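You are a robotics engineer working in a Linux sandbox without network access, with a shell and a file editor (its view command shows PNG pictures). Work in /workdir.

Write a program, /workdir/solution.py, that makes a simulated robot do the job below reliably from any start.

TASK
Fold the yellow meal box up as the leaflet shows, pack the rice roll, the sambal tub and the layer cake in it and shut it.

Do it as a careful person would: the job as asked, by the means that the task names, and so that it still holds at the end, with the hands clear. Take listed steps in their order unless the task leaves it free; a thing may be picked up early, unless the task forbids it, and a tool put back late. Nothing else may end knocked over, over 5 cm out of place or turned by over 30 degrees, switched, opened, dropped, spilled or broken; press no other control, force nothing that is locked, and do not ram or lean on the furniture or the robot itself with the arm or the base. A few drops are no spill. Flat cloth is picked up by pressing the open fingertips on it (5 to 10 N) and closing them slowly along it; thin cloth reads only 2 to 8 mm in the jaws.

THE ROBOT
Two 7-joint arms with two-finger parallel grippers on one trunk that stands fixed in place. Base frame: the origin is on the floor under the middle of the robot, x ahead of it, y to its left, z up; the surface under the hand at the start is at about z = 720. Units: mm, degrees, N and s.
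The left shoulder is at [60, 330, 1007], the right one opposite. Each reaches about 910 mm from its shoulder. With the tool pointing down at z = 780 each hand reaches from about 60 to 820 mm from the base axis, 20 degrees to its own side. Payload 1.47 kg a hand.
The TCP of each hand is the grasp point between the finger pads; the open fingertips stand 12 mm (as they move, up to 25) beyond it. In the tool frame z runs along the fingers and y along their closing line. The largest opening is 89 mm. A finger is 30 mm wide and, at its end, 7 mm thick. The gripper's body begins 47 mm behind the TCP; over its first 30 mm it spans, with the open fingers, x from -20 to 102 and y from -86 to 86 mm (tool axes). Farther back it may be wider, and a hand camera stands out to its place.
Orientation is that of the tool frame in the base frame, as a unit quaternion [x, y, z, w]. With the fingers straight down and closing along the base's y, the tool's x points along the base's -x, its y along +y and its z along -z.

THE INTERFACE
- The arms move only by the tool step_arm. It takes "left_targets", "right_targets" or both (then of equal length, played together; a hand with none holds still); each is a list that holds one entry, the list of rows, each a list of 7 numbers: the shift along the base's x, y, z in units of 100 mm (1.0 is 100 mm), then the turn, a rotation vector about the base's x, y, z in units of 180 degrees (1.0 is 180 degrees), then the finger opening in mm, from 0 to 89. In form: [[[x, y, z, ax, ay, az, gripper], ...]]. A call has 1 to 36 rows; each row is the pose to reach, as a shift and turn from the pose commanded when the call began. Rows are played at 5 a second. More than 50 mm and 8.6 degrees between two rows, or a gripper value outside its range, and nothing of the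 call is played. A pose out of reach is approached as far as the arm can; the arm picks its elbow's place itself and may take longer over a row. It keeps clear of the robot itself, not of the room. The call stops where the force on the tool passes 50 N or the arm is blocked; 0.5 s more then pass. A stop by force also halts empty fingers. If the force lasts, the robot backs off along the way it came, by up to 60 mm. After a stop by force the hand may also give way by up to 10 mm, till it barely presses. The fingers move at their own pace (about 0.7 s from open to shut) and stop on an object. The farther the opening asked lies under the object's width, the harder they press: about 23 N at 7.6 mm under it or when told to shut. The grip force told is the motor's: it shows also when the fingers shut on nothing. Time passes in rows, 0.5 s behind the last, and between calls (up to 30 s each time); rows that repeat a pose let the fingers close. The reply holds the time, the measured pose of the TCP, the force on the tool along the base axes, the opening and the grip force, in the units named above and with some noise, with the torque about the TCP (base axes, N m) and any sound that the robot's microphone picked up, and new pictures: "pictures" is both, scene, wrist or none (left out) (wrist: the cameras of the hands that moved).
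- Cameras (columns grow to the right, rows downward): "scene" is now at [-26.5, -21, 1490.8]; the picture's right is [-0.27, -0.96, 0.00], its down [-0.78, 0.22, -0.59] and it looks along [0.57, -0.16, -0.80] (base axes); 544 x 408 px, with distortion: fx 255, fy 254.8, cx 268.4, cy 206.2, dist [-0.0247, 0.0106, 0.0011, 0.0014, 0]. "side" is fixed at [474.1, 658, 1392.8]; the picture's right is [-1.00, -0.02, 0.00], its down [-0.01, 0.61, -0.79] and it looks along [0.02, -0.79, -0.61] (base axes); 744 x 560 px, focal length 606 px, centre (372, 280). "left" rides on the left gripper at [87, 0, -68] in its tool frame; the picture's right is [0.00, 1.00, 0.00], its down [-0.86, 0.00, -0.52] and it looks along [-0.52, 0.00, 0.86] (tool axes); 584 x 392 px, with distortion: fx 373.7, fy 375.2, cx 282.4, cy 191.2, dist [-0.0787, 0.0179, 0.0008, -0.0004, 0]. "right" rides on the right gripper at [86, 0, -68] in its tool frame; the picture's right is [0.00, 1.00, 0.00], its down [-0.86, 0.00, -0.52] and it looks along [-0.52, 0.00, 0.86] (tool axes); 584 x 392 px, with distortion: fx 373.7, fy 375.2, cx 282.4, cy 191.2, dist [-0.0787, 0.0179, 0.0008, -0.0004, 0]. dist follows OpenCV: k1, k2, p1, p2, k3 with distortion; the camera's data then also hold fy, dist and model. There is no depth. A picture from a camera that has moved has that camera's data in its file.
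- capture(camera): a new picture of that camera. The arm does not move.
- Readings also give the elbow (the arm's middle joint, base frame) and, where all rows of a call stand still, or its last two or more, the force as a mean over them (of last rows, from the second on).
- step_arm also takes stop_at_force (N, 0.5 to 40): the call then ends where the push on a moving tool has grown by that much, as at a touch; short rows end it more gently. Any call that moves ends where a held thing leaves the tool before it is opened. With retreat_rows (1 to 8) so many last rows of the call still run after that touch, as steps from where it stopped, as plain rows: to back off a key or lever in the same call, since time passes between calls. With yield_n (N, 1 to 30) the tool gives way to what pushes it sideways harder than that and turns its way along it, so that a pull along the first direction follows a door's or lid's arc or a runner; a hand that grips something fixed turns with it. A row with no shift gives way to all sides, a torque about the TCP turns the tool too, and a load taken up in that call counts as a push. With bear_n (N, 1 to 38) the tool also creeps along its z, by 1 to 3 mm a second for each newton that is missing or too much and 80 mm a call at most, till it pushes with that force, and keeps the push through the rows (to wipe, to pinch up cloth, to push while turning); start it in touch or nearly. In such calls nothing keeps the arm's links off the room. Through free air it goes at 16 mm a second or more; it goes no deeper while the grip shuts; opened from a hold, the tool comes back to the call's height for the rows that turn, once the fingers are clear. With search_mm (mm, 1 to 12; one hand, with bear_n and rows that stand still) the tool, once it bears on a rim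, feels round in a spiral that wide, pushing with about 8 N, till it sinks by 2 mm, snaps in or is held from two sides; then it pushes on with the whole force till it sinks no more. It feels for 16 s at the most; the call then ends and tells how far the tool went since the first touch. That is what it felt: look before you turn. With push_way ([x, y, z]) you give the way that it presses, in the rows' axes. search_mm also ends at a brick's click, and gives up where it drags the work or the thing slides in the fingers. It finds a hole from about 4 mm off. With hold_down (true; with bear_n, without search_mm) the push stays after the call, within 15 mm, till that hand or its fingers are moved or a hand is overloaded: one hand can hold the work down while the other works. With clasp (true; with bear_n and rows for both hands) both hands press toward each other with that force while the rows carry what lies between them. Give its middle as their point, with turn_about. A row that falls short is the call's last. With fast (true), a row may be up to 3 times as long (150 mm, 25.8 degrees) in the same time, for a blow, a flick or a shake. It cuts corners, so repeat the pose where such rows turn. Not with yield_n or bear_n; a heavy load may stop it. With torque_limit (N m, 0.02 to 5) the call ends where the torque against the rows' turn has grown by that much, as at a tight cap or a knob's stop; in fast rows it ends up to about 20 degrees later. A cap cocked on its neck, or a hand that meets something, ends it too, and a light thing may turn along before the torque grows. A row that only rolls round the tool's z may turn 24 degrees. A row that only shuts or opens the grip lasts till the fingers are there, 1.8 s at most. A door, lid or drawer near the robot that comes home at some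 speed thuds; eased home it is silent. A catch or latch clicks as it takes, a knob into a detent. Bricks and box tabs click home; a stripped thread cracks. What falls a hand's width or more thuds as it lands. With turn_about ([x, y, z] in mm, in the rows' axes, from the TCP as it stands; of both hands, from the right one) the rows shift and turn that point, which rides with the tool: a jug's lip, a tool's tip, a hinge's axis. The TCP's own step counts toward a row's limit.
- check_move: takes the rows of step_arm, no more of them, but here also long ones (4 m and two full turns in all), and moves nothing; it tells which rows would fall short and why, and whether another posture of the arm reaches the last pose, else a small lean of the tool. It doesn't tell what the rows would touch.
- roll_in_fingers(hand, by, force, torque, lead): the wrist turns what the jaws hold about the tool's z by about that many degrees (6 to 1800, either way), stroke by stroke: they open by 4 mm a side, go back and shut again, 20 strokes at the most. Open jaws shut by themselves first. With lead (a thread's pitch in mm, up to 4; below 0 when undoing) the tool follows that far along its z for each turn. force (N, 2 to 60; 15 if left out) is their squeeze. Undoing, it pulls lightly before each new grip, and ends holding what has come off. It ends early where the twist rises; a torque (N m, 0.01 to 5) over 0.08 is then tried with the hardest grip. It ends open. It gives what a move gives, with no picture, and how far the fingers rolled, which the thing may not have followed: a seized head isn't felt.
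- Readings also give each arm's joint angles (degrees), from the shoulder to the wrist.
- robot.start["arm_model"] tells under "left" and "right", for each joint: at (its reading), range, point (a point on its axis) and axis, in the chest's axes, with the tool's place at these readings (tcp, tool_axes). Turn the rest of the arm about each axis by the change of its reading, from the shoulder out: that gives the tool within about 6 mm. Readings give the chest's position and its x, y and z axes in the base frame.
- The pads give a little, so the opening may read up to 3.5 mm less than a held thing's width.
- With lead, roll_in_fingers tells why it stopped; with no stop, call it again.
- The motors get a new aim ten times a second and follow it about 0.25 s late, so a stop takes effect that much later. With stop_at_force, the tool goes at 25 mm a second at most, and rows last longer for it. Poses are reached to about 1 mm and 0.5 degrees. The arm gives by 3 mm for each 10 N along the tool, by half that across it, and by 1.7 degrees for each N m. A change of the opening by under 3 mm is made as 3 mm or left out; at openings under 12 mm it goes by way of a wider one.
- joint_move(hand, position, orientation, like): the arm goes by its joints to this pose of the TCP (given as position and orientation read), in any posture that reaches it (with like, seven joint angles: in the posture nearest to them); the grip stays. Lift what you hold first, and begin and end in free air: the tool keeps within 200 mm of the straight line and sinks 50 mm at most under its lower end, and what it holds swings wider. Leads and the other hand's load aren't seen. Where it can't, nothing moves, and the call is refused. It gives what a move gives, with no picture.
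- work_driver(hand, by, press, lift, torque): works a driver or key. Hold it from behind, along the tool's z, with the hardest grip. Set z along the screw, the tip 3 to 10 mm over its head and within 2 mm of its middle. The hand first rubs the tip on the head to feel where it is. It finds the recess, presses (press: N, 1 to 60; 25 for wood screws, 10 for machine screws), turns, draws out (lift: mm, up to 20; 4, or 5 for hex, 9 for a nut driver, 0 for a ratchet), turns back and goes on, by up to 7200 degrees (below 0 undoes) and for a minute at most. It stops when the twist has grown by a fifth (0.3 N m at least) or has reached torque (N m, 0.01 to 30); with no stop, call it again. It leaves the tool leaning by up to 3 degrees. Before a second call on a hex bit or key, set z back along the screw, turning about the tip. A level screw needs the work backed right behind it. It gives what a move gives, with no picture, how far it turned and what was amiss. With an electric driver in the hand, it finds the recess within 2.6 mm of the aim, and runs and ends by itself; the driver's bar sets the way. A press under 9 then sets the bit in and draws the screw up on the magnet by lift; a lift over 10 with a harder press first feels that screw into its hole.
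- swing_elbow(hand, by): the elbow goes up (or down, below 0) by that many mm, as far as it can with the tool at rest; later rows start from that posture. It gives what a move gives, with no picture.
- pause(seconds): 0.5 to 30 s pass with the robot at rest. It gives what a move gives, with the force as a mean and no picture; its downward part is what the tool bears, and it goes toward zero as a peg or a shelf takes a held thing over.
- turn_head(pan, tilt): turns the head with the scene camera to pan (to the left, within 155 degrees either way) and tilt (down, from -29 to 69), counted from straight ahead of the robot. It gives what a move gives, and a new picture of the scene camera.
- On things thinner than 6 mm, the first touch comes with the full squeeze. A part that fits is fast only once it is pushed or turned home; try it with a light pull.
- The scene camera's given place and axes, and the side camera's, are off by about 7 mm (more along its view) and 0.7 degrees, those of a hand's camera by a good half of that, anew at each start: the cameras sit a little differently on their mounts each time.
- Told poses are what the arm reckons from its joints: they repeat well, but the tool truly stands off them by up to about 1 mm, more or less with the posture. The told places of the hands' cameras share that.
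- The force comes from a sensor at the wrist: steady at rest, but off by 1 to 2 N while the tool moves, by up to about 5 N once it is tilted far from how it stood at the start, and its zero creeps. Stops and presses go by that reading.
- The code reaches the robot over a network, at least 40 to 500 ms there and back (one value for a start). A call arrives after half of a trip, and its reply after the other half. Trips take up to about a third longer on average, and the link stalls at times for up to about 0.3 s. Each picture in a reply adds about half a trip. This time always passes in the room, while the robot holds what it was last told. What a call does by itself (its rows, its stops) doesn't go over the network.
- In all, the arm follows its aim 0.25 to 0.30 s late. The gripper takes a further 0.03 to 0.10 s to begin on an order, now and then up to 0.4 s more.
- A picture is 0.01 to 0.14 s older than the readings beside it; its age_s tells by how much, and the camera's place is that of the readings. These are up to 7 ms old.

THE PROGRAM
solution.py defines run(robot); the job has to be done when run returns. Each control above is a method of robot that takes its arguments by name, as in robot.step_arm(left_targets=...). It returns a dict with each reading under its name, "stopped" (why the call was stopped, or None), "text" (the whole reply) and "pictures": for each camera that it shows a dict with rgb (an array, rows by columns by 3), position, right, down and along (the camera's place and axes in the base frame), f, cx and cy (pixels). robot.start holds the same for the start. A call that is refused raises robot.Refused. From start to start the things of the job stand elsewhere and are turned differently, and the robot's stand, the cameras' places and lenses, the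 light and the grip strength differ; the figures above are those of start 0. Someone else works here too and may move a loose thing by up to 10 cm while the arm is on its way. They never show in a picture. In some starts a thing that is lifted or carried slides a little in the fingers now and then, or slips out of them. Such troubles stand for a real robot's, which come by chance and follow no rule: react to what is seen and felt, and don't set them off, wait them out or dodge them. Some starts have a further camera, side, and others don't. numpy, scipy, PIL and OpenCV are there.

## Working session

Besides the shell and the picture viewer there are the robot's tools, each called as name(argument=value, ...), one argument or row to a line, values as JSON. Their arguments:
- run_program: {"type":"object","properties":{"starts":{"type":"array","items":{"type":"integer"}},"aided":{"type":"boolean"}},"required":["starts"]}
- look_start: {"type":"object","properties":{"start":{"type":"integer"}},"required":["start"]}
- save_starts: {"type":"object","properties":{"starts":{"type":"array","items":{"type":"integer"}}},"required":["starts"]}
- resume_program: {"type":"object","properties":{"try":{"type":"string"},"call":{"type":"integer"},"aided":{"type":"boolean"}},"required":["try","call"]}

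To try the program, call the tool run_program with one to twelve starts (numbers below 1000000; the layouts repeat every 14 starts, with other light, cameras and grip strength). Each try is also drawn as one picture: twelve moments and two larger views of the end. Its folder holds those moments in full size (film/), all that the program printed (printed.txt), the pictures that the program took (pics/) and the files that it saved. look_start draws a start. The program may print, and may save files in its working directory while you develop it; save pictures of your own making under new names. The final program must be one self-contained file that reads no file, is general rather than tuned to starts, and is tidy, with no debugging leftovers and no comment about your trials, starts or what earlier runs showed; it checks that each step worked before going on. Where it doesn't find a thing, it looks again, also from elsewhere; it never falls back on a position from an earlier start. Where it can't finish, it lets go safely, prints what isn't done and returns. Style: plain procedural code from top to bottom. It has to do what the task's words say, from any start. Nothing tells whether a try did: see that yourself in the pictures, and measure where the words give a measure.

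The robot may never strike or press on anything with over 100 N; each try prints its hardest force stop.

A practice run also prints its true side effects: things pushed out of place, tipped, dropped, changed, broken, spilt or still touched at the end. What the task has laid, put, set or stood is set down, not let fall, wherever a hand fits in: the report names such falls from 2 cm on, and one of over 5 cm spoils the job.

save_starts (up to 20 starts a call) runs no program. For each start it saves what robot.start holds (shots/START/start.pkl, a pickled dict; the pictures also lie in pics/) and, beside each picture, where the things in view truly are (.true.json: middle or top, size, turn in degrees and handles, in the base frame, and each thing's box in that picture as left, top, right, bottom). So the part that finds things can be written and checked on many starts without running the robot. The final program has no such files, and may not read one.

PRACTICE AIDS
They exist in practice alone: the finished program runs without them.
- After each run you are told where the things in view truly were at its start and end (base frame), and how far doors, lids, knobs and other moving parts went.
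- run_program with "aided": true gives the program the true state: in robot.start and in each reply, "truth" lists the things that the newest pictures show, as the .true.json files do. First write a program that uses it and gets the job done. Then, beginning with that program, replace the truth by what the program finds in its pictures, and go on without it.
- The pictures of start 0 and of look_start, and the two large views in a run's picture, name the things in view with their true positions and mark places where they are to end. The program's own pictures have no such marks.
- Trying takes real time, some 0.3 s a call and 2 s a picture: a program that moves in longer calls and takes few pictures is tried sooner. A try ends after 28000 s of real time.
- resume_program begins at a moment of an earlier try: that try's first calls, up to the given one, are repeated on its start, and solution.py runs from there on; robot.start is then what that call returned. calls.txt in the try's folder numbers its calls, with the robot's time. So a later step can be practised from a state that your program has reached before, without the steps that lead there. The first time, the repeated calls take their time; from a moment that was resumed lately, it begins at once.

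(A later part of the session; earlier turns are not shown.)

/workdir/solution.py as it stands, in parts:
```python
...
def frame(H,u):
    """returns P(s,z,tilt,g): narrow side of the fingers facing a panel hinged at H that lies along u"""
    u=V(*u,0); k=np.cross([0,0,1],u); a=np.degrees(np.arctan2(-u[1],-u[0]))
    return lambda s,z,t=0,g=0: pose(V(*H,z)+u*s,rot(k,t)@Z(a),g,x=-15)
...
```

```bash
cd /workdir; mkdir -p src; cat > src/a_motion.py <<'EOF'
"""Fold the meal box, pack the rice roll, the sambal tub and the layer cake in it, and shut it.

Box frame: origin on the table under the middle of the base, X across the sides, Y toward the lid.
A pose is (position, rotation matrix, opening) of a TCP in the base frame. Units: mm, degrees, N, s.
Card springs back to about 0.6 of the angle it was held at, so folds are overbent and then measured.
"""
import re

import cv2
import numpy as np
from scipy.spatial.transform import Rotation

HANDS = ('left', 'right')
DOWN = np.diag([-1.0, 1.0, -1.0])
UP = np.array([0.0, 0.0, 1.0])
HOVER = 130          # height of the fingertips between jobs and for looking
NARROW = -15         # tool x of the narrow side of the fingers that faces away from the camera
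FINGER = 6.5         # thickness of a finger
CARD = 3.0           # thickness of the card
# Give of the joints (rad per N mm) and of the tool (mm per N along and across it, rad per N mm).
JOINT_GIVE = np.array([0.37, 1.05, 2.1, 0.8, 0.5, 4.0, 28.0]) * 1e-6
GIVE_ALONG, GIVE_ACROSS, GIVE_TWIST = 0.27, 0.137, 18e-6

STATE = {}           # robot, last reply, clicks heard, the hand that holds the box down
AIM = {}             # the pose last commanded to each hand
BOX = {}             # origin, yaw and fold angles of the box as last seen


class Trouble(Exception):
    """A step did not work."""


class Slipped(Trouble):
    """A thing left the fingers."""


# ---------------------------------------------------------------- geometry

def vec(*values):
    return np.array(values, float)


def sin(angle):
    return np.sin(np.radians(angle))


def cos(angle):
    return np.cos(np.radians(angle))


def heading(direction):
    return np.degrees(np.arctan2(direction[1], direction[0]))


def turn(axis, angle):
    return Rotation.from_rotvec(vec(*axis) * np.radians(angle)).as_matrix()


def down(yaw, lean=0):
    """Fingers down, the camera toward -X at yaw 0; the wrist leans toward -Y by lean."""
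    return turn((1, 0, 0), lean) @ turn(UP, yaw) @ DOWN


def box_axes():
    return turn(UP, BOX['yaw'])


def finger_reach(opening):
    """How far the fingertips stand beyond the TCP; they ride on 55 mm links."""
    return np.sqrt(55 ** 2 - (opening / 2 - 9) ** 2) - 30.04


def tip_pose(point, rotation, opening=0, x=0, y=0):
    """The pose that puts the point (x, y) of the fingertips' plane at a point of the box frame."""
    rotation = box_axes() @ rotation
    place = BOX['origin'] + box_axes() @ vec(*point)
    return place - rotation @ vec(x, y, finger_reach(opening)), rotation, opening


# ---------------------------------------------------------------- moving

def note(reply):
    STATE['reply'] = reply
    for line in reply['text'].splitlines():
        if 'heard' in line:
            STATE['clicks'] += line.count('click')
    return reply


def reading(hand, name):
    return np.array(STATE['reply'][f'{hand}_{name}'], float)


def measured(hand):
    return reading(hand, 'position'), Rotation.from_quat(reading(hand, 'orientation')).as_matrix()


def tip_height(hand):
    position, rotation = measured(hand)
    return (position + rotation[:, 2] * finger_reach(reading(hand, 'grip_width')))[2] - BOX['origin'][2]


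def pause(seconds):
    note(STATE['robot'].pause(seconds=seconds))


def line(start, end, mm=40, rows=1):
    spin = Rotation.from_matrix(end[1] @ start[1].T).as_rotvec()
    shift = end[0] - start[0]
    rows = int(np.ceil(max(rows, np.linalg.norm(shift) / mm, np.degrees(np.linalg.norm(spin)) / 8)))
    return [(start[0] + shift * t, Rotation.from_rotvec(spin * t).as_matrix() @ start[1], end[2])
            for t in np.arange(1, rows + 1) / rows]


def polyline(hand, way, mm):
    return [pose for start, end in zip([AIM[hand], *way], way) for pose in line(start, end, mm)]


def padded(paths):
    count = max(map(len, paths.values()))
    return {hand: path + path[-1:] * (count - len(path)) for hand, path in paths.items()}


def row(hand, pose):
    spin = Rotation.from_matrix(pose[1] @ AIM[hand][1].T).as_rotvec()
    return [float(value) for value in (*(pose[0] - AIM[hand][0]) / 100, *spin / np.pi, pose[2])]


def play(paths, **options):
    """Play lists of poses for one or both hands; tells whether a touch that was asked for ended it."""
    while paths := {hand: path for hand, path in paths.items() if path}:
        paths = padded(paths)
        targets = {f'{hand}_targets': [[row(hand, pose) for pose in path[:36]]] for hand, path in paths.items()}
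        reply = note(STATE['robot'].step_arm(**targets, **options))
        AIM.update({hand: path[:36][-1] for hand, path in paths.items()})
        why = reply['stopped'] or ('a pose is out of reach' if 'out of reach' in reply['text'] else '')
        if not why:
            paths = {hand: path[36:] for hand, path in paths.items()}
            continue
        # A stop leaves the hands commanded to where they are, so a pressing hand has eased off.
        wanted = dict(AIM)
        for hand in HANDS if reply['stopped'] else paths:
            AIM[hand] = (*measured(hand), AIM[hand][2])
        if 'held thing left' not in why:
            if 'stop_at_force' in options and reply['stopped']:
                return True
            raise Trouble(why)
        if STATE['carrying']:
            raise Slipped('it slipped out of the fingers')
        done = int(re.search(r'row (\d+)', why)[1]) - 1
        rest = {hand: paths[hand][done:] if hand in paths else [wanted[hand]] for hand in HANDS}
        back = padded({hand: line(AIM[hand], path[0], rows=4) for hand, path in rest.items()})
        paths = {hand: back[hand] + rest[hand][1:] for hand in HANDS}
    return False


def go(hand, *way, mm=40, **options):
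    return play({hand: polyline(hand, way, mm)}, **options)


def go_both(left, right, mm=40):
    play({'left': polyline('left', left, mm), 'right': polyline('right', right, mm)})


def raised(pose, by):
    return pose[0] + UP * by, pose[1], pose[2]


def grip(hand, opening):
    go(hand, (*AIM[hand][:2], opening))


def lean_and_yaw(hand, rotation):
    """Split a rotation into its lean from straight down and a yaw within the wrist's range."""
    axis = np.cross(-UP, rotation[:, 2])
    size = np.linalg.norm(axis)
    lean = axis / max(size, 1e-9) * np.arctan2(size, -rotation[2, 2])
    lowest = -45 if hand == 'left' else -5
    yaw = heading(-Rotation.from_rotvec(-lean).apply(rotation[:, 0]))
    return lean, (yaw - lowest) % 360 + lowest


def swing(hand, start, end):
    """Like line, but the wrist goes the way round that its range allows."""
    (lean0, yaw0), (lean1, yaw1) = lean_and_yaw(hand, start[1]), lean_and_yaw(hand, end[1])
    angle = abs(yaw1 - yaw0) + np.degrees(np.linalg.norm(lean1 - lean0))
    rows = int(np.ceil(max(1, np.linalg.norm(end[0] - start[0]) / 45, angle / 8)))
    return [(start[0] + (end[0] - start[0]) * t,
             Rotation.from_rotvec(lean0 + (lean1 - lean0) * t).as_matrix() @ down(yaw0 + (yaw1 - yaw0) * t),
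             end[2]) for t in np.arange(1, rows + 1) / rows]


def keep_elbow_up(hand):
    joints = reading(hand, 'joint angles')
    if abs(joints[1]) > 15 and abs(joints[2]) > 15:
        try:
            note(STATE['robot'].swing_elbow(hand=hand, by=150))
        except STATE['robot'].Refused:
            pass


def travel(height=115, **goals):
    """Take hands to poses: up to a TCP height over the table, across and down."""
    level = BOX['origin'][2] + height
    paths = {}
    for hand, goal in goals.items():
        start, end = (raised(pose, max(0, level - pose[0][2])) for pose in (AIM[hand], goal))
        across = swing(hand, start, end)
        wait = int(abs(goal[2] - start[2]) / 20 + 3) - len(across) if abs(goal[2] - start[2]) > 10 else 0
        paths[hand] = line(AIM[hand], start) + across + [end] * wait + line(end, goal)
    play(paths)
    for hand in goals:
        keep_elbow_up(hand)


def hover(x, y, yaw, opening=0, height=HOVER):
    return tip_pose((x, y, height), down(yaw), opening)


def jacobian(hand):
    model = STATE['robot'].start['arm_model'][hand]
    rotation, shift, joints = np.eye(3), np.zeros(3), []
    for zero, point, axis, angle in zip(model['at'], model['point'], model['axis'], reading(hand, 'joint angles')):
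        point, axis = rotation @ point + shift, rotation @ axis
        joints.append((point, axis))
        step = turn(axis, angle - zero)
        rotation, shift = step @ rotation, step @ (shift - point) + point
    tcp = rotation @ model['tcp'] + shift
    return np.array([[*np.cross(axis, tcp - point), *axis] for point, axis in joints]).T


def pushing(hand, pose, force, x=0, y=0):
    """The aim that ends at pose while the fingertips' point (x, y) pushes with a force in the box frame."""
    position, rotation, opening = pose
    load, along, arm = -box_axes() @ vec(*force), rotation[:, 2], jacobian(hand)
    torque = np.cross(rotation @ vec(x, y, finger_reach(opening)), load)
    give = arm @ (JOINT_GIVE * (arm.T @ np.r_[load, torque]))
    give += np.r_[GIVE_ACROSS * load + (GIVE_ALONG - GIVE_ACROSS) * along * (along @ load), GIVE_TWIST * torque]
    return position - give[:3], Rotation.from_rotvec(-give[3:]).as_matrix() @ rotation, opening


def holding(sideways=(0, 0, 0)):
    """The aim of the hand that holds the box down, while it also pushes sideways."""
    hand, pose, force, corner = STATE['holder']
    return pushing(hand, pose, vec(*sideways) - UP * force, *corner)


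def press(hand, point, yaw, force, lean=0):
    """Press the shut fingers on a point of the box and keep them there."""
    rotation = down(yaw, lean)
    corner = vec(-15, -5) * np.sign(np.round(rotation[2, :2], 2))
    pose = tip_pose(point, rotation, 0, *corner)
    travel(height=HOVER + 20, **{hand: raised(pose, 8)})
    STATE['holder'] = hand, pose, force, corner
    go(hand, holding(), holding(), mm=5)
    if reading(hand, 'ft_force')[2] < force / 2:
        raise Trouble('the holding hand feels no box under it')


def lift_hands():
    """Take both hands straight up to the height for travelling, easing off a press first."""
    level = BOX['origin'][2] + HOVER + 20
    if STATE['holder']:
        hand, pose = STATE['holder'][:2]
        STATE['holder'] = None
        go(hand, raised(pose, 10), mm=8)
    go_both(*([raised(AIM[hand], max(0, level - AIM[hand][0][2]))] for hand in HANDS))

EOF
cat > src/c_steps.py <<'EOF'

# ---------------------------------------------------------------- folding

def lay_out_blank():
    """Slide the blank with two fingertips to where both hands reach all round it."""
    find_blank()
    goal, goal_yaw = vec(515, min(50, BOX['origin'][1] + 235)), -15
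    spots = {'left': ((0, 175), 255), 'right': ((0, -50), 75)}

    def tips(height):
        return {hand: tip_pose((*spot, height), down(yaw - BOX['yaw'])) for hand, (spot, yaw) in spots.items()}

    def pressed():
        return {hand: pushing(hand, pose, (0, 0, -10)) for hand, pose in tips(CARD).items()}

    for _ in range(10):
        travel(**tips(HOVER + 40))
        if look('right', 'left') > 25:
            continue
        if not STATE['touched']:
            go('right', tips(25)['right'])
            if not go('right', tips(-20)['right'], mm=5, stop_at_force=4):
                raise Trouble('the fingers feel no table under the blank')
            BOX['origin'][2] += tip_height('right') - CARD
        origin, yaw = BOX['origin'].copy(), BOX['yaw']
        shift, spin = vec(*(goal - origin[:2]), 0), (goal_yaw - yaw + 180) % 360 - 180
        if STATE['touched'] and np.linalg.norm(shift) < 12 and abs(spin) < 3:
            return
        go_both(*([pose] for pose in tips(12).values()))
        go_both(*([pose] * 2 for pose in pressed().values()), mm=5)
        origin[2] += np.mean([tip_height(hand) for hand in HANDS]) - CARD
        STATE['touched'] = True
        paths = {hand: [] for hand in HANDS}
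        # The fingertips creep a little on the card, so they go a little farther than it has to.
        for share in np.linspace(0, 1.1, int(max(np.linalg.norm(shift) / 20, abs(spin) / 5)) + 2):
            BOX.update(origin=origin + shift * share, yaw=yaw + spin * share)
            for hand, pose in pressed().items():
                paths[hand].append(pose)
        go_both(*(paths[hand] + [paths[hand][-1], tips(20)[hand]] for hand in HANDS))
        BOX.update(origin=origin + shift, yaw=yaw + spin)
    raise Trouble('the blank does not come to its place')


def calibrate_cameras():
    """See the flat blank from several sides with each hand's camera, to learn how the cameras sit."""
    views = []
    for left, right in (((0, 290, 270, 89, 170), (0, -150, 90, 89, 170)),
                        ((110, 230, 180, 89, 130), (120, -70, 180, 89, 190)),
                        ((-130, 200, 0, 89, 190), (-130, -70, 360, 89, 120))):
        travel(left=hover(*left), right=hover(*right))
        views += [take(hand) for hand in HANDS]
    fit_mounts(views)


def hold_box(hand, look_pose, point, yaw, force, lean=0):
    """Hold the box down with the other hand, and see from the working hand where it lies then."""
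    other = HANDS[hand == 'left']
    for _ in range(3):
        travel(**{hand: hover(*look_pose), other: hover(point[0], point[1] - 150 * sin(lean), yaw)})
        if look(hand) > 25:
            continue
        press(other, (*point, CARD), yaw, force, lean)
        if look(hand) < 8:
            return
        lift_hands()
    raise Trouble('the box does not lie still')


def edge_pose(name, along, height, lean=0):
    """The narrow side of the fingers faces a panel's free edge, at a place measured from its hinge."""
    hinge, outward = PANELS[name]['hinge'], PANELS[name]['outward']
    rotation = turn(np.cross(UP, outward), lean) @ down(heading(-outward))
    return tip_pose((*(hinge + outward * along)[:2], height), rotation, x=NARROW)


def crack(hand, name, length, squeeze, angle, lift, seconds=0):
    """Press against the edge of a flat panel and carry it up by friction, so that it stays ajar."""
    outward, holder = PANELS[name]['outward'], STATE['holder'][0]

    def edge(along, height, force):
        return pushing(hand, edge_pose(name, along, height), force, NARROW)

    def raised_edge(by):
        radial, normal = outward * cos(by) + UP * sin(by), UP * cos(by) - outward * sin(by)
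        return edge(length * cos(by) + 1.5 * sin(by), floor + length * sin(by) + 1.5 * (1 - cos(by)),
                    normal * lift * min(1, by / 12) - radial * squeeze)

    travel(**{hand: edge_pose(name, length + 8, 8)})
    go(hand, *[edge(length + 6, 0, -UP * 3)] * 2, edge(length + 3, 0, -UP * 3), mm=4)
    floor, free = max(0, tip_height(hand)), reading(hand, 'ft_force')
    forces = (2, squeeze / 2, squeeze, squeeze)
    play({hand: [edge(length, floor, -outward * force - UP * 2) for force in forces],
          holder: [holding(outward * force * 0.45) for force in forces]})
    play({hand: [raised_edge(by) for by in np.linspace(angle / 5, angle, 5)] + [raised_edge(angle)] * int(seconds * 5)})
    felt = (reading(hand, 'ft_force') - free) @ box_axes() @ outward
    top = length * sin(angle)
    play({hand: [raised_edge(angle * 0.7), edge_pose(name, length - 3, top * 0.4),
                 edge_pose(name, length + 6, top * 0.3), edge_pose(name, length + 8, 3)],
          holder: [holding(outward * force * 0.45) for force in (squeeze, squeeze / 2, 0, 0)]})
    if felt < squeeze / 4:
        raise Trouble(f'the {name} slid off the fingers')


def bend(hand, name, length, angle, radius, seconds):
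    """Push a panel that stands ajar up and over to an angle, hold it there and let it spring back."""
    outward = PANELS[name]['outward']

    def arc(by):
        pose = edge_pose(name, radius * cos(by) + 1.5 * sin(by), 1.5 + radius * sin(by) - 1.5 * cos(by),
                         np.clip((by - 90) / 2, 0, 15))
        return pushing(hand, pose, (UP * cos(by) - outward * sin(by)) * np.interp(by, (135, 150), (4, 9)), NARROW)

    way = [edge_pose(name, length + 8, 2), edge_pose(name, length + 1, 2)]
    for by, force, drop in ((10, 4, 10), (16, 7, 11), (23, 8, 11), (30, 8, 11), (40, 7, 12), (50, 5, 15),
                            (62, 4, 19), (75, 4, 21)):
        pose = edge_pose(name, length * cos(by) + 1.5 * sin(by), max(2, 1.5 + length * sin(by) - drop))
        way.append(pushing(hand, pose, UP - outward * force, NARROW))
    go(hand, *way, mm=6)
    go(hand, *map(arc, np.linspace(min(90, angle - 10), angle, 9)), mm=8)
    pause(seconds)
    clear = 15 if angle > 120 else 45
    go(hand, *map(arc, np.arange(angle, 89, -15)), edge_pose(name, clear, radius),
       edge_pose(name, clear + 10, radius + 30), mm=15)


def fold_up(name, hand, spot, yaw, lean, angle, seconds, least):
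    """Crease a flat panel until it stands at the least angle by itself."""
    hinge, outward, length = (PANELS[name][key] for key in ('hinge', 'outward', 'length'))
    look_pose = (*(hinge + outward * (length + 20))[:2], heading(-outward))
    hold_box(hand, look_pose, spot, yaw, 28, lean)
    for _ in range(4):
        if BOX['angles'][name] < 6:
            crack(hand, name, length, 16, 30, 4)
        else:
            travel(**{hand: edge_pose(name, length + 8, 8)})
        bend(hand, name, length, angle, length * 0.79, seconds)
        travel(**{hand: hover(*look_pose)})
        look(hand, moved=[name])
        if BOX['angles'][name] >= least:
            return lift_hands()
        angle = min(angle + np.clip((least + 2 - BOX['angles'][name]) / 0.6, 3, 10), 168)
    raise Trouble(f'the {name} springs back')


def fold_ear(hand, name, yaw, squeeze):
    """Push an ear round with the inner finger, then close the jaws over the ear and its side."""
    side, end = np.sign(PANELS[name]['hinge'][:2])
    rotation = down(yaw)

    def pad(inward, beyond, opening=50, height=22):
        return tip_pose((side * (91.5 - inward), end * (73.3 + beyond), height), rotation, opening,
                        y=-side * np.sign(rotation[0, 1]) * opening / 2)

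    travel(**{hand: pad(-56, 50)})
    go(hand, pad(-5, 50), pad(20, 44), pad(36, 30), pad(42, 15), pad(42, 0), pad(36, -14), pad(30, -20), mm=8)
    for opening, beyond in ((33, -20), (squeeze, -25)):
        go(hand, *[pad(opening - 3, beyond, opening)] * 2)
    pause(5)
    go(hand, pad(30, -20), pad(36, -14), pad(42, 0), pad(42, 22), pad(42, 22, height=95), mm=12)


def fold_ears(end):
    hand, yaw, sign = ('right', 90, -1) if end == 'front' else ('left', 270, 1)
    look_pose = (0, sign * 150, yaw, 89)
    hold_box(hand, look_pose, (0, -sign * 103), 360 - yaw, 15)
    for name in (f'right {end} ear', f'left {end} ear'):
        for squeeze in (21, 17, 14):
            if BOX['angles'][name] < 88:
                fold_ear(hand, name, yaw, squeeze)
                travel(**{hand: hover(*look_pose)})
                look(hand, moved=[name])
        if BOX['angles'][name] < 84:
            raise Trouble(f'the {name} springs back')
    lift_hands()


def lock_front():
    """Raise the front wall, roll the inner wall over the ears and work its tabs into their slots."""
    hand = 'right'

    def pad(y, height, lean, opening, behind=0):
        """The leading finger's pad, or its back, at a place; the other finger follows on the outside."""
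        return tip_pose((0, y, height), down(180, lean), opening, y=-opening / 2 - behind)

    def pinch(y, height, lean, opening):
        go(hand, *[(*pad(y, height, lean, opening)[:2], 0)] * 3, mm=6)

    hold_box(hand, (0, -215, 90), (0, 70), 270, 20, lean=-6)
    crack(hand, 'front wall', 120, 8, 35, 2.3, seconds=2)
    travel(right=pad(-215, 10, 30, 0, FINGER))
    go(hand, pad(-195, 10, 30, 0, FINGER),
       *[pad(-76.5 - 103 * cos(by) - 1.5 * sin(by), 1.5 + 103 * sin(by), 30, 0, FINGER)
         for by in (8, 15, 22, 30, 40, 50, 60, 70, 80)], mm=12)
    go(hand, *[pad(-92, 104, 25, 54, FINGER)] * 2, pad(-78, 106, 25, 54, FINGER), mm=12)
    go(hand, *[pad(-74 + 46 * sin(by), 63 + 44 * cos(by), 25 - by / 9, 54, FINGER) for by in range(15, 91, 15)], mm=8)
    pause(4)
    for opening, height, lean in ((54, 62, 18), (53, 51, 18), (49, 40, 16), (40, 27, 12), (32, 20, 6), (26, 16, 0)):
        go(hand, *[pad(-78.5 + opening * cos(lean), height, lean, opening)] * 3, mm=6)
    STATE['clicks'] = 0
    for opening, height, lean in ((23, 16, 0), (20, 17, 3), (18, 18, 6), (15, 19, 8), (10, 17, 0)):
        pinch(opening - 78.5, height, lean, opening)
    # Rocking the pinch lifts the tabs off the base and then pushes the wall's foot over the slots.
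    for _ in range(4):
        for opening, height, lean in ((11, 17, -2), (11, 17, -4), (12, 17, -6), (13, 17, -8), (11, 16, -2), (10, 14, 0)):
            pinch(-68.5, height, lean, opening)
        if STATE['clicks'] >= 2:
            break
        for opening, height, lean in ((11, 18, 4), (12, 19, 8), (10, 17, 0)):
            pinch(opening - 78.5, height, lean, opening)
    go(hand, *[pad(-53, 20, 0, 40)] * 3, pad(-53, 100, 0, 40), mm=20)
    lift_hands()
    travel(left=hover(0, 220, 270), right=hover(0, -73, 90))
    press(hand, (0, -73, 61), 90, 25)
    pause(5)
    lift_hands()
    travel(left=hover(0, 110, 270), right=hover(0, -190, 90))
    look('left', moved=['front wall', 'wall top', 'inner wall'])
    if STATE['clicks'] < 2:
        raise Trouble('the tabs did not click into their slots')


def draw_box_over():
    """Draw the box to the right by its front wall, so that both hands reach the lid."""
    travel(left=hover(0, 220, 270), right=hover(0, -73, 180, 36))
    look('right')
    start = tip_pose((0, -73, 35), down(180), 36)
    go('right', raised(start, 50), start, mm=20)
    grip('right', 6)
    go('right', (start[0] + vec(0, -110, 0), start[1], 6), mm=15)
    grip('right', 36)
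    BOX['origin'][1] -= 110
    lift_hands()


def under_lid(angle, radius, offset, lean):
    """The back of the left fingertips on a circle round the back wall's crease."""
    point = (0, 76.5 + radius * cos(angle) - offset * sin(angle), 1.5 + radius * sin(angle) + offset * cos(angle))
    return tip_pose(point, down(180, -lean), y=FINGER)


def raise_back_wall():
    """Lift the lid under its flap until the back wall stands, and let it sink back to stand open."""
    look_pose = (0, 360, 270)
    hold_box('left', look_pose, (0, -25), 90, 20)
    travel(left=under_lid(0, 260, 11, 38))
    go('left', under_lid(0, 211, 11, 38), mm=12)
    go('left', *[under_lid(by, 211, 11, 38) for by in range(3, 98, 4)], mm=15)
    pause(4)
    go('left', *[under_lid(by, 211, 11, 38) for by in range(85, 24, -10)], under_lid(12, 235, 0, 45),
       under_lid(12, 300, 0, 45), mm=20)
    travel(height=200, left=hover(*look_pose, height=200))
    look('left', moved=['back wall', 'lid'])
    if BOX['angles']['back wall'] < 20:
        raise Trouble('the back wall falls flat again')
    lift_hands()


# ---------------------------------------------------------------- packing and shutting

def pack(name):
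    food, hand = FOODS[name], 'right'
    width = food['size'][1]
    squeeze = width - food['squeeze']
    place, yaw = find_food(name)
    for _ in range(4):
        turn_to = (yaw - 135) % 180 + 135
        level = food['height'] + finger_reach(squeeze)
        travel(height=HOVER + 20, right=(vec(*place[:2], BOX['origin'][2] + level + 100), down(turn_to), width + 24))
        before = place
        place, yaw = see_food(name, place, yaw)
        if np.linalg.norm(place - before) < 12:
            break
    grasp = (place + UP * level, down((yaw - turn_to + 90) % 180 - 90 + turn_to), width + 24)
    go(hand, raised(grasp, 45))
    go(hand, grasp, mm=15)
    grip(hand, width + 5)
    grip(hand, squeeze)
    pause(0.5)
    if reading(hand, 'grip_force') < 1:
        raise Trouble(f'the fingers missed the {name}')
    STATE['carrying'] = name
    go(hand, raised(AIM[hand], 20), mm=5)
    goal = tip_pose((*food['place'], CARD + food['height'] + 0.5), down(90), squeeze)
    travel(height=100, right=raised(goal, 10))
    go(hand, goal, mm=4)
    STATE['carrying'] = None
    grip(hand, width + 8)
    go(hand, raised(AIM[hand], 80), mm=15)
    travel(right=hover(0, -50, 90, 89))
    look(hand)


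def shut_lid():
    """Swing the lid over with the left hand, tuck its flap in with the right and press it home."""
    def on_lid(angle, along, opening):
        point = (0, 76.5 - along * sin(angle) + 1.5 * cos(angle), 59.6 + along * cos(angle) + 1.5 * sin(angle))
        return tip_pose(point, down(180, -38), opening, y=opening / 2 + FINGER)

    def astride(lean, forward=0, downward=0):
        """One finger behind the back wall, the other on the lid."""
        return pushing('left', tip_pose((0, 78, 50), down(180, -lean), 89, y=-44.5), (0, -forward, -downward))

    def ahead(y, height, lean=0, force=0):
        return pushing('right', tip_pose((0, y, height), down(90, lean), x=NARROW), (0, force, 0), NARROW)

    travel(right=hover(0, -60, 90))
    look('right')
    travel(height=200, left=under_lid(12, 300, 0, 55), right=ahead(-88, 30, 30))
    go_both([under_lid(14, 230, 0, 55), under_lid(16, 180, 0, 55)], [ahead(-78.5, 30, 30)], mm=20)
    go('left', *[under_lid(by, 180, 0, np.interp(by, (40, 80), (55, 38))) for by in range(20, 101, 5)], mm=15)
    for angle, along, opening in ((20, 110, 30), (30, 100, 60), (40, 92, 89), (48, 88, 89), (56, 85, 89)):
        go('left', on_lid(angle, along, opening), mm=8)
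    go('left', astride(31), mm=5)
    go('right', ahead(-115, 40, 15), ahead(-118, 95), ahead(-100, 95))
    # The fingers sink along with the flap's edge, which would jam if it had to slide on them.
    for angle, force in ((115, 2), (123, 4), (133, 4), (143, 4), (153, 3), (163, 3), (169, 3)):
        edge_y, edge_z = -50.9 - 51 * sin(angle), 124.5 + 51 * cos(angle)
        go_both([astride(31, force)], [ahead(edge_y, max(66, edge_z - 12), force=force)], mm=3)
    for lean, y in ((28, -62), (25, -63), (22, -65)):
        go_both([astride(lean, 3, 3)], [ahead(y, 66, force=3)], mm=2)
    go_both([astride(21, 2, 3)], [ahead(-90, 68), ahead(-115, 80, 10), ahead(-100, 30, 30), ahead(-78.5, 30, 30)])
    go('left', *[astride(lean, 2, 4) for lean in np.linspace(20, 6, 10)])
    pause(6)
    go_both([raised(astride(6), 25)], [ahead(-95, 35, 30)], mm=5)
    lift_hands()
    travel(left=hover(0, 260, 270, 89), right=hover(0, -130, 90, 89))
    pause(3)
    look('right', moved=['back wall', 'lid', 'lid flap'])


STEPS = (
    ('lay out the blank', lay_out_blank),
    ('calibrate the cameras', calibrate_cameras),
    ('fold up the left side', fold_up, 'left side', 'left', (55, 0), 180, 0, 154, 7, 88),
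    ('fold up the right side', fold_up, 'right side', 'right', (-50, 0), 0, 0, 154, 7, 88),
    ('fold in the front ears', fold_ears, 'front'),
    ('fold in the back ears', fold_ears, 'back'),
    ('fold and lock the front wall', lock_front),
    ('draw the box over', draw_box_over),
    ('crease the left wing', fold_up, 'left lid wing', 'left', (35, 222), 180, 30, 158, 5, 91),
    ('crease the right wing', fold_up, 'right lid wing', 'left', (-30, 222), 360, 30, 158, 5, 91),
    ('crease the flap', fold_up, 'lid flap', 'left', (0, 215), 360, 30, 92, 3, 42),
    ('raise the back wall', raise_back_wall),
    ('pack the rice roll', pack, 'rice roll'),
    ('pack the sambal tub', pack, 'sambal tub'),
    ('pack the layer cake', pack, 'layer cake'),
    ('shut the lid', shut_lid),
)


def begin(robot):
    STATE.update(robot=robot, reply=robot.start, clicks=0, holder=None, carrying=None, touched=False)
    BOX.update(origin=vec(520, 0, 720), yaw=0.0, angles=dict.fromkeys(PANELS, 0.0))
    for hand in HANDS:
        AIM[hand] = (*measured(hand), min(89.0, float(reading(hand, 'grip_width'))))


def run(robot):
    begin(robot)
    for hand in HANDS:
        keep_elbow_up(hand)
    for what, step, *arguments in STEPS:
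        try:
            step(*arguments)
        except (Trouble, robot.Refused) as why:
            print('Not done:', what, why)
            return
EOF
cat > src/b_truth.py <<'EOF'

def panel(parent, hinge, outward, length):
    return dict(parent=parent, hinge=vec(*hinge, 1.5), outward=vec(*outward, 0), length=length)
PANELS = {'front wall': panel(None,(0,-76.5),(0,-1),58), 'wall top': panel(None,(0,0),(0,1),1), 'inner wall': panel(None,(0,0),(0,1),1),
  'back wall': panel(None,(0,76.5),(0,1),58), 'lid': panel(None,(0,0),(0,1),1), 'lid flap': panel('lid',(0,277.5),(0,1),49.5)}
for s,n in ((-1,'left'),(1,'right')):
    PANELS[n+' side']=panel(None,(s*91.5,0),(s,0),58.5); PANELS[n+' lid wing']=panel('lid',(s*87,222),(s,0),50)
    for e,m in ((-1,'front'),(1,'back')): PANELS[f'{n} {m} ear']=panel(None,(s*120,e*73.3),(0,e),58.5)
FOODS = {'rice roll': dict(size=(90,39,29),squeeze=5,height=4,place=(-32,0)),
         'sambal tub': dict(size=(47,47,28),squeeze=4,height=12,place=(33,38)),
         'layer cake': dict(size=(60,36,28),squeeze=5,height=6,place=(33,-24))}
def take(camera):
    r=STATE['robot'].capture(camera=camera); upd(r); p=dict(r['pictures'][camera]); p['camera']=camera
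    DATA.append(dict(pic=p,truth=copy.deepcopy(TRUTH),box=copy.deepcopy(BOX),step=CUR[0],tool=measured(camera) if camera in HANDS else None,n=CALLS[0]))
    pickle.dump(DATA[-1],open(f'v{len(DATA):03d}.pkl','wb')); return p
def from_truth():
    old=BOX['origin'].copy(); b=TRUTH['box']; BOX['origin'][:2]=b['centre'][:2]; BOX['yaw']=b['yaw']
    l,r=TRUTH.get('left side'),TRUTH.get('right side'); t=TRUTH.get('lid')
    if t and abs(t['now'])<1 and abs(TRUTH.get('back wall',t)['now'])<1:
        y=heading(vec(*t['centre'])-BOX['origin'])-90
        if abs(y-b['yaw'])<1: BOX['yaw']=y
    for n in PANELS:
        if n in TRUTH: BOX['angles'][n]=TRUTH[n]['now']
    return np.linalg.norm(BOX['origin']-old)
def find_blank(): take('scene'); from_truth()
def look(*hands,moved=()):
    for h in hands: take(h)
    d=from_truth()
    if d>10: print('   box moved',round(d))
    return d
def fit_mounts(views): from_truth()
def see_food(name,place=None,yaw=None):
    take('right'); t=TRUTH[name]; return vec(*t['centre'][:2],BOX['origin'][2]+4),t['yaw']+(90 if name=='sambal tub' else 0)
def find_food(name):
    travel(height=200,right=(vec(540,-250,1020),down(270),89)); return see_food(name)
EOF
cat > src/d_aid.py <<'EOF'

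# ---- development aid: tracing
import copy, pickle, sys, time
TRUTH={}; DATA=[]; CUR=['']; CALLS=[0]; MINF=[None]
AB={'left side':'Ls','right side':'Rs','left front ear':'Lfe','right front ear':'Rfe','left back ear':'Lbe','right back ear':'Rbe','front wall':'F','wall top':'T','inner wall':'I','back wall':'B','lid':'Lid','left lid wing':'Lw','right lid wing':'Rw','lid flap':'Fl'}
def upd(r):
    CALLS[0]+=1; t=r.get('truth') or []
    for x in (t['things'] if isinstance(t,dict) else t): TRUTH[x['name'].replace('yellow meal box','').strip() or 'box']=x
def tru():
    if 'box' not in TRUTH: return ''
    b=TRUTH['box']; d=box_axes().T@(vec(*b['centre'])-BOX['origin'])
    return ' '.join(f"{v}={TRUTH[k]['now']:.0f}" for k,v in AB.items() if k in TRUTH and abs(TRUTH[k]['now'])>.5)+f" box={np.round(d).astype(int).tolist()},{b['yaw']-BOX['yaw']:.1f},{b['tilt']}"
_note=note
def note(reply):
    _note(reply); upd(reply); f=sys._getframe(1); names=[]
    while f and f.f_code.co_name!='run':
        if f.f_code.co_name not in ('play','go','go_both','traced','note'): names.append(f.f_code.co_name)
        f=f.f_back
    s=f"{CALLS[0]} {reply['time_s']:.0f}s {'<'.join(names[:2])}"
    for h in HANDS:
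        p,R=measured(h); p=box_axes().T@(p+R[:,2]*finger_reach(reading(h,'grip_width'))-BOX['origin'])
        s+=f" {h[0]}{np.round(p).astype(int).tolist()}F{np.round(box_axes().T@reading(h,'ft_force')).astype(int).tolist()}g{reading(h,'grip_width'):.0f}/{reading(h,'grip_force'):.0f}".replace(', ',',')
    ex=' '.join(l for l in reply['text'].splitlines() if 'heard' in l or 'reach' in l)+' '+(reply['stopped'] or '')[:90]
    open('trace.txt','a').write(s+' '+tru()+' '+ex+'\n')
    open('q.txt','a').write(f"{CALLS[0]} "+' '.join(str(reply[h+k]) for h in HANDS for k in ('_joint angles','_elbow'))+'\n')
    return reply
def _wrap(what,fn):
    def traced(*a):
        CUR[0]=what; open('trace.txt','a').write('== '+what+'\n')
        try: return fn(*a)
        finally:
            open('log.txt','a').write(f"{CALLS[0]} {what[-18:]}: {tru()}\n"); pickle.dump((dict(AIM),copy.deepcopy(BOX),globals().get('MOUNT')),open(f'state{CALLS[0]}.pkl','wb'))
    return traced
STEPS=tuple((s[0],_wrap(s[0],s[1]),*s[2:]) for s in STEPS)
_run=run
def run(robot):
    upd(robot.start); CALLS[0]=0; _run(robot)
EOF
cat src/a_motion.py src/b_truth.py src/c_steps.py src/d_aid.py > solution.py; python3 -c "import ast;ast.parse(open('solution.py').read())"
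```

```text
(no output)
```

run_program(
  starts=[0],
  aided=true,
)

```text
start 0: the program ran to its end; ended at 40 s after 28 calls; force stops 1, the hardest at 61 N; side effects: none; picture: runs/047_start0/film.png
truly, at the start (base frame, mm): yellow meal box middle [520.0, -91.0, 721.0], turned -9.0 degrees; rice roll middle [460.0, -404.0, 738.0], turned 74.0 degrees; yellow meal box inside top [520.0, -89.0, 723.0], turned -9.0 degrees; sambal tub middle [532.0, -424.0, 738.0], turned 74.0 degrees; layer cake middle [605.0, -445.0, 738.0], turned 74.0 degrees; yellow meal box left back ear middle [417.0, 29.0, 721.0], turned to 0.0 degrees (shut 90.0, open 0.0); yellow meal box left side middle [401.0, -73.0, 721.0], turned to -0.0 degrees (shut 90.0, open 0.0); yellow meal box back wall middle [536.0, 14.0, 721.0], turned to -0.0 degrees (shut 90.0, open 0.0); serving tray middle [532.0, -424.0, 725.0], turned 74.0 degrees; yellow meal box left lid wing middle [444.0, 133.0, 721.0], turned to 0.0 degrees (shut 90.0, open 0.0); yellow meal box inner wall middle [494.0, -259.0, 721.0], turned to 0.0 degrees (shut 90.0, open 0.0); yellow meal box lid middle [552.0, 113.0, 721.0], turned to 0.0 degrees (shut 90.0, open 0.0); yellow meal box left front ear middle [385.0, -174.0, 721.0], turned to -0.0 degrees (shut 90.0, open 0.0); yellow meal box front wall middle [504.0, -195.0, 721.0], turned to -0.0 degrees (shut 90.0, open 0.0); yellow meal box right back ear middle [655.0, -8.0, 721.0], turned to 0.0 degrees (shut 90.0, open 0.0); yellow meal box wall top middle [499.0, -227.0, 721.0], turned to -0.0 degrees (shut 90.0, open 0.0)
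truly, at the end (base frame, mm): yellow meal box middle [522.0, 42.0, 722.0], turned -13.0 degrees; rice roll middle [460.0, -404.0, 738.0], turned 74.0 degrees; yellow meal box inside top [522.0, 44.0, 723.0], turned -13.0 degrees; sambal tub middle [532.0, -424.0, 738.0], turned 74.0 degrees; layer cake middle [605.0, -445.0, 738.0], turned 74.0 degrees; yellow meal box left front ear middle [381.0, -31.0, 722.0], turned to 0.0 degrees (shut 90.0, open 0.0); yellow meal box left side middle [404.0, 69.0, 722.0], turned to 0.0 degrees (shut 90.0, open 0.0); yellow meal box front wall middle [498.0, -61.0, 722.0], turned to 0.0 degrees (shut 90.0, open 0.0); yellow meal box wall top middle [491.0, -93.0, 721.0], turned to 0.0 degrees (shut 90.0, open 0.0); yellow meal box left back ear middle [427.0, 169.0, 722.0], turned to 0.1 degrees (shut 90.0, open 0.0); yellow meal box inner wall middle [484.0, -124.0, 722.0], turned to 0.0 degrees (shut 90.0, open 0.0); yellow meal box back wall middle [545.0, 145.0, 722.0], turned to -0.0 degrees (shut 90.0, open 0.0); yellow meal box left lid wing middle [462.0, 271.0, 722.0], turned to 0.1 degrees (shut 90.0, open 0.0); yellow meal box right front ear middle [616.0, -85.0, 722.0], turned to 0.0 degrees (shut 90.0, open 0.0); yellow meal box right side middle [639.0, 15.0, 722.0], turned to 0.1 degrees (shut 90.0, open 0.0); yellow meal box lid middle [567.0, 243.0, 721.0], turned to 0.0 degrees (shut 90.0, open 0.0)
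truly, parts that move: yellow meal box left back ear turns from 90 (shut) to 0 (open) degrees: 0 at the start, 0 to 0.1 on the way, 0.1 at the end; yellow meal box left side turns from 90 (shut) to 0 (open) degrees: -0 at the start, -0 to -0 on the way, 0 at the end; yellow meal box back wall turns from 90 (shut) to 0 (open) degrees: -0 at the start, -0 to -0 on the way, -0 at the end; yellow meal box left lid wing turns from 90 (shut) to 0 (open) degrees: 0 at the start, 0 to 0.1 on the way, 0.1 at the end; yellow meal box inner wall turns from 90 (shut) to 0 (open) degrees: 0 at the start, 0 to 0 on the way, 0 at the end; yellow meal box lid turns from 90 (shut) to 0 (open) degrees: 0 at the start, 0 to 0 on the way, 0 at the end; yellow meal box left front ear turns from 90 (shut) to 0 (open) degrees: -0 at the start, -0 to -0 on the way, 0 at the end; yellow meal box front wall turns from 90 (shut) to 0 (open) degrees: -0 at the start, -0 to -0 on the way, 0 at the end
   box moved 11
Not done: fold up the left side stopped in row 8 (left hand): the force on the tool passed its limit at 61 N (the readings are from after the stop) (hand on the other arm); the commanded pose is now the measured one
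```

```bash
cd /workdir; d=$(ls -d runs/* | tail -1); cat $d/log.txt; tail -5 $d/trace.txt | cut -c1-260
```

```text
15 lay out the blank:  box=[0, 0, 2],-0.4,0
27 ibrate the cameras:  box=[0, 0, 2],-0.4,0
28 d up the left side:  box=[0, 0, 2],-0.4,0
21 31s keep_elbow_up<travel l[110,230,130]F[0,0,0]g88/0 r[120,-70,190]F[-1,0,0]g89/0  box=[0, 0, 2],-0.4,0 right hand out of reach, approached as far as the arm can: row 1 
24 36s travel<calibrate_cameras l[-130,200,190]F[0,0,0]g88/0 r[-130,-70,120]F[0,-1,0]g89/0  box=[0, 0, 2],-0.4,0  
25 38s keep_elbow_up<travel l[-130,200,190]F[0,0,0]g88/0 r[-130,-70,120]F[0,-1,0]g89/0  box=[0, 0, 2],-0.4,0 left hand out of reach, approached as far as the arm can: row 1 
== fold up the left side
28 40s travel<hold_box l[-161,30,127]F[0,-1,0]g0/0 r[-99,-76,97]F[0,-2,-1]g0/19  box=[0, 0, 2],-0.4,0  stopped in row 8 (left hand): the force on the tool passed its limit at 61 N (the readings
```

```bash
cd /workdir; python3 - <<'EOF'
import re
p='src/a_motion.py'; s=open(p).read()
s=s.replace('''def hover(x, y''','''def take_places(left, right):
    """Take both hands to poses in the air. They part first, and turn only while they are well apart."""
    middle = (left[0][1] + right[0][1]) / 2

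    def apart(pose, side):
        position, rotation, opening = pose
        return position + vec(0, side * max(0, 165 - side * (position[1] - middle)), 0), rotation, opening

    lift_hands()
    go_both([apart(AIM['left'], 1)], [apart(AIM['right'], -1)])
    travel(left=apart(left, 1), right=apart(right, -1))
    go_both([left] * 2, [right] * 2)


def hover(x, y''')
open(p,'w').write(s)
p='src/c_steps.py'; s=open(p).read()
s=s.replace("        travel(**tips(HOVER + 40))","        take_places(**tips(HOVER + 40))")
s=s.replace("travel(left=hover(*left), right=hover(*right))","take_places(hover(*left), hover(*right))")
s=s.replace('''    for left, right in (((0, 290, 270, 89, 170), (0, -150, 90, 89, 170)),
                        ((110, 230, 180, 89, 130), (120, -70, 180, 89, 190)),
                        ((-130, 200, 0, 89, 190), (-130, -70, 360, 89, 120))):''','''    for left, right in (((0, 290, 270, 89, 170), (0, -150, 90, 89, 170)),
                        ((110, 230, 180, 89, 130), (-130, -90, 360, 89, 120)),
                        ((-130, 200, 0, 89, 190), (120, -70, 180, 89, 190))):''')
s=s.replace("travel(**{hand: hover(*look_pose), other: hover(point[0], point[1] - 150 * sin(lean), yaw)})","take_places(**{hand: hover(*look_pose), other: hover(point[0], point[1] - 320 * sin(lean), yaw)})")
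s=s.replace("            return\n        lift_hands()\n    raise Trouble('the box does not lie still')","            return\n    raise Trouble('the box does not lie still')")
s=s.replace("return lift_hands()","return")
s=s.replace("springs back')\n    lift_hands()\n","springs back')\n")
s=s.replace("    lift_hands()\n    travel(left=hover(0, 220, 270), right=hover(0, -73, 90))","    take_places(hover(0, 220, 270), hover(0, -73, 90))")
s=s.replace("    lift_hands()\n    travel(left=hover(0, 110, 270), right=hover(0, -190, 90))","    take_places(hover(0, 110, 270), hover(0, -190, 90))")
s=s.replace("travel(left=hover(0, 220, 270), right=hover(0, -73, 180, 36))","take_places(hover(0, 220, 270), hover(0, -73, 180, 36))")
s=s.replace("    lift_hands()\n    travel(left=hover(0, 260, 270, 89), right=hover(0, -130, 90, 89))","    take_places(hover(0, 260, 270, 89), hover(0, -130, 90, 89))")
open(p,'w').write(s)
EOF
cat > mk.sh <<'EOF'
#!/bin/sh
# mk.sh truth|aid|final
cd /workdir
case $1 in
truth) cat src/a_motion.py src/b_truth.py src/c_steps.py src/d_aid.py $2 > solution.py;;
aid) cat src/a_motion.py src/b_vision.py src/c_steps.py src/d_aid.py $2 > solution.py;;
final) cat src/a_motion.py src/b_vision.py src/c_steps.py > solution.py;;
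esac
python3 -c "import ast;ast.parse(open('solution.py').read())"
EOF
chmod +x mk.sh; ./mk.sh truth
```

```text
(no output)
```

run_program(
  starts=[0],
  aided=true,
)

```text
start 0: the program ran to its end; ended at 290 s after 161 calls; force stops 0; side effects: meal box is still touched; picture: runs/048_start0/film.png
truly, at the start (base frame, mm): yellow meal box middle [520.0, -91.0, 721.0], turned -9.0 degrees; rice roll middle [460.0, -404.0, 738.0], turned 74.0 degrees; yellow meal box inside top [520.0, -89.0, 723.0], turned -9.0 degrees; sambal tub middle [532.0, -424.0, 738.0], turned 74.0 degrees; layer cake middle [605.0, -445.0, 738.0], turned 74.0 degrees; yellow meal box left back ear middle [417.0, 29.0, 721.0], turned to 0.0 degrees (shut 90.0, open 0.0); yellow meal box left side middle [401.0, -73.0, 721.0], turned to -0.0 degrees (shut 90.0, open 0.0); yellow meal box back wall middle [536.0, 14.0, 721.0], turned to -0.0 degrees (shut 90.0, open 0.0); serving tray middle [532.0, -424.0, 725.0], turned 74.0 degrees; yellow meal box left lid wing middle [444.0, 133.0, 721.0], turned to 0.0 degrees (shut 90.0, open 0.0); yellow meal box inner wall middle [494.0, -259.0, 721.0], turned to 0.0 degrees (shut 90.0, open 0.0); yellow meal box lid middle [552.0, 113.0, 721.0], turned to 0.0 degrees (shut 90.0, open 0.0); yellow meal box left front ear middle [385.0, -174.0, 721.0], turned to -0.0 degrees (shut 90.0, open 0.0); yellow meal box front wall middle [504.0, -195.0, 721.0], turned to -0.0 degrees (shut 90.0, open 0.0); yellow meal box right back ear middle [655.0, -8.0, 721.0], turned to 0.0 degrees (shut 90.0, open 0.0); yellow meal box wall top middle [499.0, -227.0, 721.0], turned to -0.0 degrees (shut 90.0, open 0.0)
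truly, at the end (base frame, mm): yellow meal box middle [520.0, 46.0, 721.0], turned -14.0 degrees; rice roll middle [460.0, -404.0, 738.0], turned 74.0 degrees; yellow meal box inside top [521.0, 47.0, 723.0], turned -14.0 degrees; sambal tub middle [532.0, -424.0, 738.0], turned 74.0 degrees; layer cake middle [605.0, -445.0, 738.0], turned 74.0 degrees; yellow meal box inner wall middle [479.0, -118.0, 737.0], turned to 1.2 degrees (shut 90.0, open 0.0); yellow meal box back wall middle [546.0, 148.0, 721.0], turned to 0.0 degrees (shut 90.0, open 0.0); yellow meal box left back ear middle [476.0, 131.0, 752.0], turned to 92.1 degrees (shut 90.0, open 0.0); yellow meal box right back ear middle [600.0, 99.0, 752.0], turned to 93.3 degrees (shut 90.0, open 0.0); yellow meal box wall top middle [486.0, -87.0, 731.0], turned to 1.1 degrees (shut 90.0, open 0.0); yellow meal box left side middle [430.0, 69.0, 751.0], turned to 87.3 degrees (shut 90.0, open 0.0); yellow meal box right side middle [611.0, 23.0, 751.0], turned to 86.4 degrees (shut 90.0, open 0.0); yellow meal box front wall middle [494.0, -56.0, 726.0], turned to 8.9 degrees (shut 90.0, open 0.0); yellow meal box left front ear middle [441.0, -9.0, 752.0], turned to 91.8 degrees (shut 90.0, open 0.0); yellow meal box right front ear middle [564.0, -41.0, 752.0], turned to 90.7 degrees (shut 90.0, open 0.0); yellow meal box lid middle [571.0, 246.0, 722.0], turned to -0.0 degrees (shut 90.0, open 0.0)
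truly, parts that move: yellow meal box left back ear turns from 90 (shut) to 0 (open) degrees: 0 at the start, -50.1 to 156.8 on the way, 92.1 at the end; yellow meal box left side turns from 90 (shut) to 0 (open) degrees: -0 at the start, -0 to 152.5 on the way, 87.3 at the end; yellow meal box back wall turns from 90 (shut) to 0 (open) degrees: -0 at the start, -0.2 to 0.3 on the way, 0 at the end; yellow meal box left lid wing turns from 90 (shut) to 0 (open) degrees: 0 at the start, 0 to 0.1 on the way, 0.1 at the end; yellow meal box inner wall turns from 90 (shut) to 0 (open) degrees: 0 at the start, 0 to 10.8 on the way, 1.2 at the end; yellow meal box lid turns from 90 (shut) to 0 (open) degrees: 0 at the start, 0 to 0 on the way, -0 at the end; yellow meal box left front ear turns from 90 (shut) to 0 (open) degrees: -0 at the start, -50.2 to 156.4 on the way, 91.8 at the end; yellow meal box front wall turns from 90 (shut) to 0 (open) degrees: -0 at the start, -0.3 to 24.6 on the way, 8.9 at the end
   box moved 15
Not done: fold and lock the front wall the front wall slid off the fingers
```

```bash
cd /workdir; d=$(ls -d runs/* | tail -1); cat $d/log.txt; tail -5 $d/trace.txt | cut -c1-260
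```

```text
30 lay out the blank:  box=[0, 0, 2],-0.5,0
50 ibrate the cameras:  box=[0, 0, 2],-0.5,0
72 d up the left side: Ls=90 Lfe=-26 Lbe=-26 box=[0, 0, 1],-0.0,0
92  up the right side: Ls=90 Rs=92 Lfe=-26 Rfe=-36 Lbe=-26 Rbe=-36 box=[0, 0, 1],0.3,0
119  in the front ears: Ls=86 Rs=89 Lfe=92 Rfe=91 Lbe=-26 Rbe=-36 T=1 box=[0, 0, 1],0.0,0
146 d in the back ears: Ls=87 Rs=86 Lfe=92 Rfe=91 Lbe=92 Rbe=93 T=1 box=[0, 0, 2],0.0,0
161 ock the front wall: Ls=87 Rs=86 Lfe=92 Rfe=91 Lbe=92 Rbe=93 F=9 T=1 I=1 box=[0, 0, 1],0.0,0
157 281s travel<crack l[-1,54,4]F[-5,1,23]g0/16 r[-2,-221,8]F[0,0,0]g0/14 Ls=87 Rs=86 Lfe=92 Rfe=91 Lbe=92 Rbe=93 T=1 box=[0, 0, 1],0.0,0  
158 283s crack<lock_front l[-1,54,4]F[-5,1,22]g0/17 r[-1,-217,0]F[-1,-3,4]g0/14 Ls=87 Rs=86 Lfe=92 Rfe=91 Lbe=92 Rbe=93 T=1 box=[0, 0, 1],0.0,0  
159 284s crack<lock_front l[-1,54,4]F[-4,5,22]g0/17 r[-1,-212,0]F[-1,-9,3]g0/17 Ls=87 Rs=86 Lfe=92 Rfe=91 Lbe=92 Rbe=93 T=1 box=[0, 0, 1],0.0,0  
160 288s crack<lock_front l[-1,54,4]F[-4,5,22]g0/17 r[-1,-189,69]F[0,-4,0]g0/17 Ls=87 Rs=86 Lfe=92 Rfe=91 Lbe=92 Rbe=93 F=25 T=12 I=11 box=[0, 0, 1],0.0,0  
161 290s crack<lock_front l[-1,54,4]F[-4,1,22]g0/16 r[0,-221,3]F[0,0,0]g0/14 Ls=87 Rs=86 Lfe=92 Rfe=91 Lbe=92 Rbe=93 F=9 T=1 I=1 box=[0, 0, 1],0.0,0  
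```

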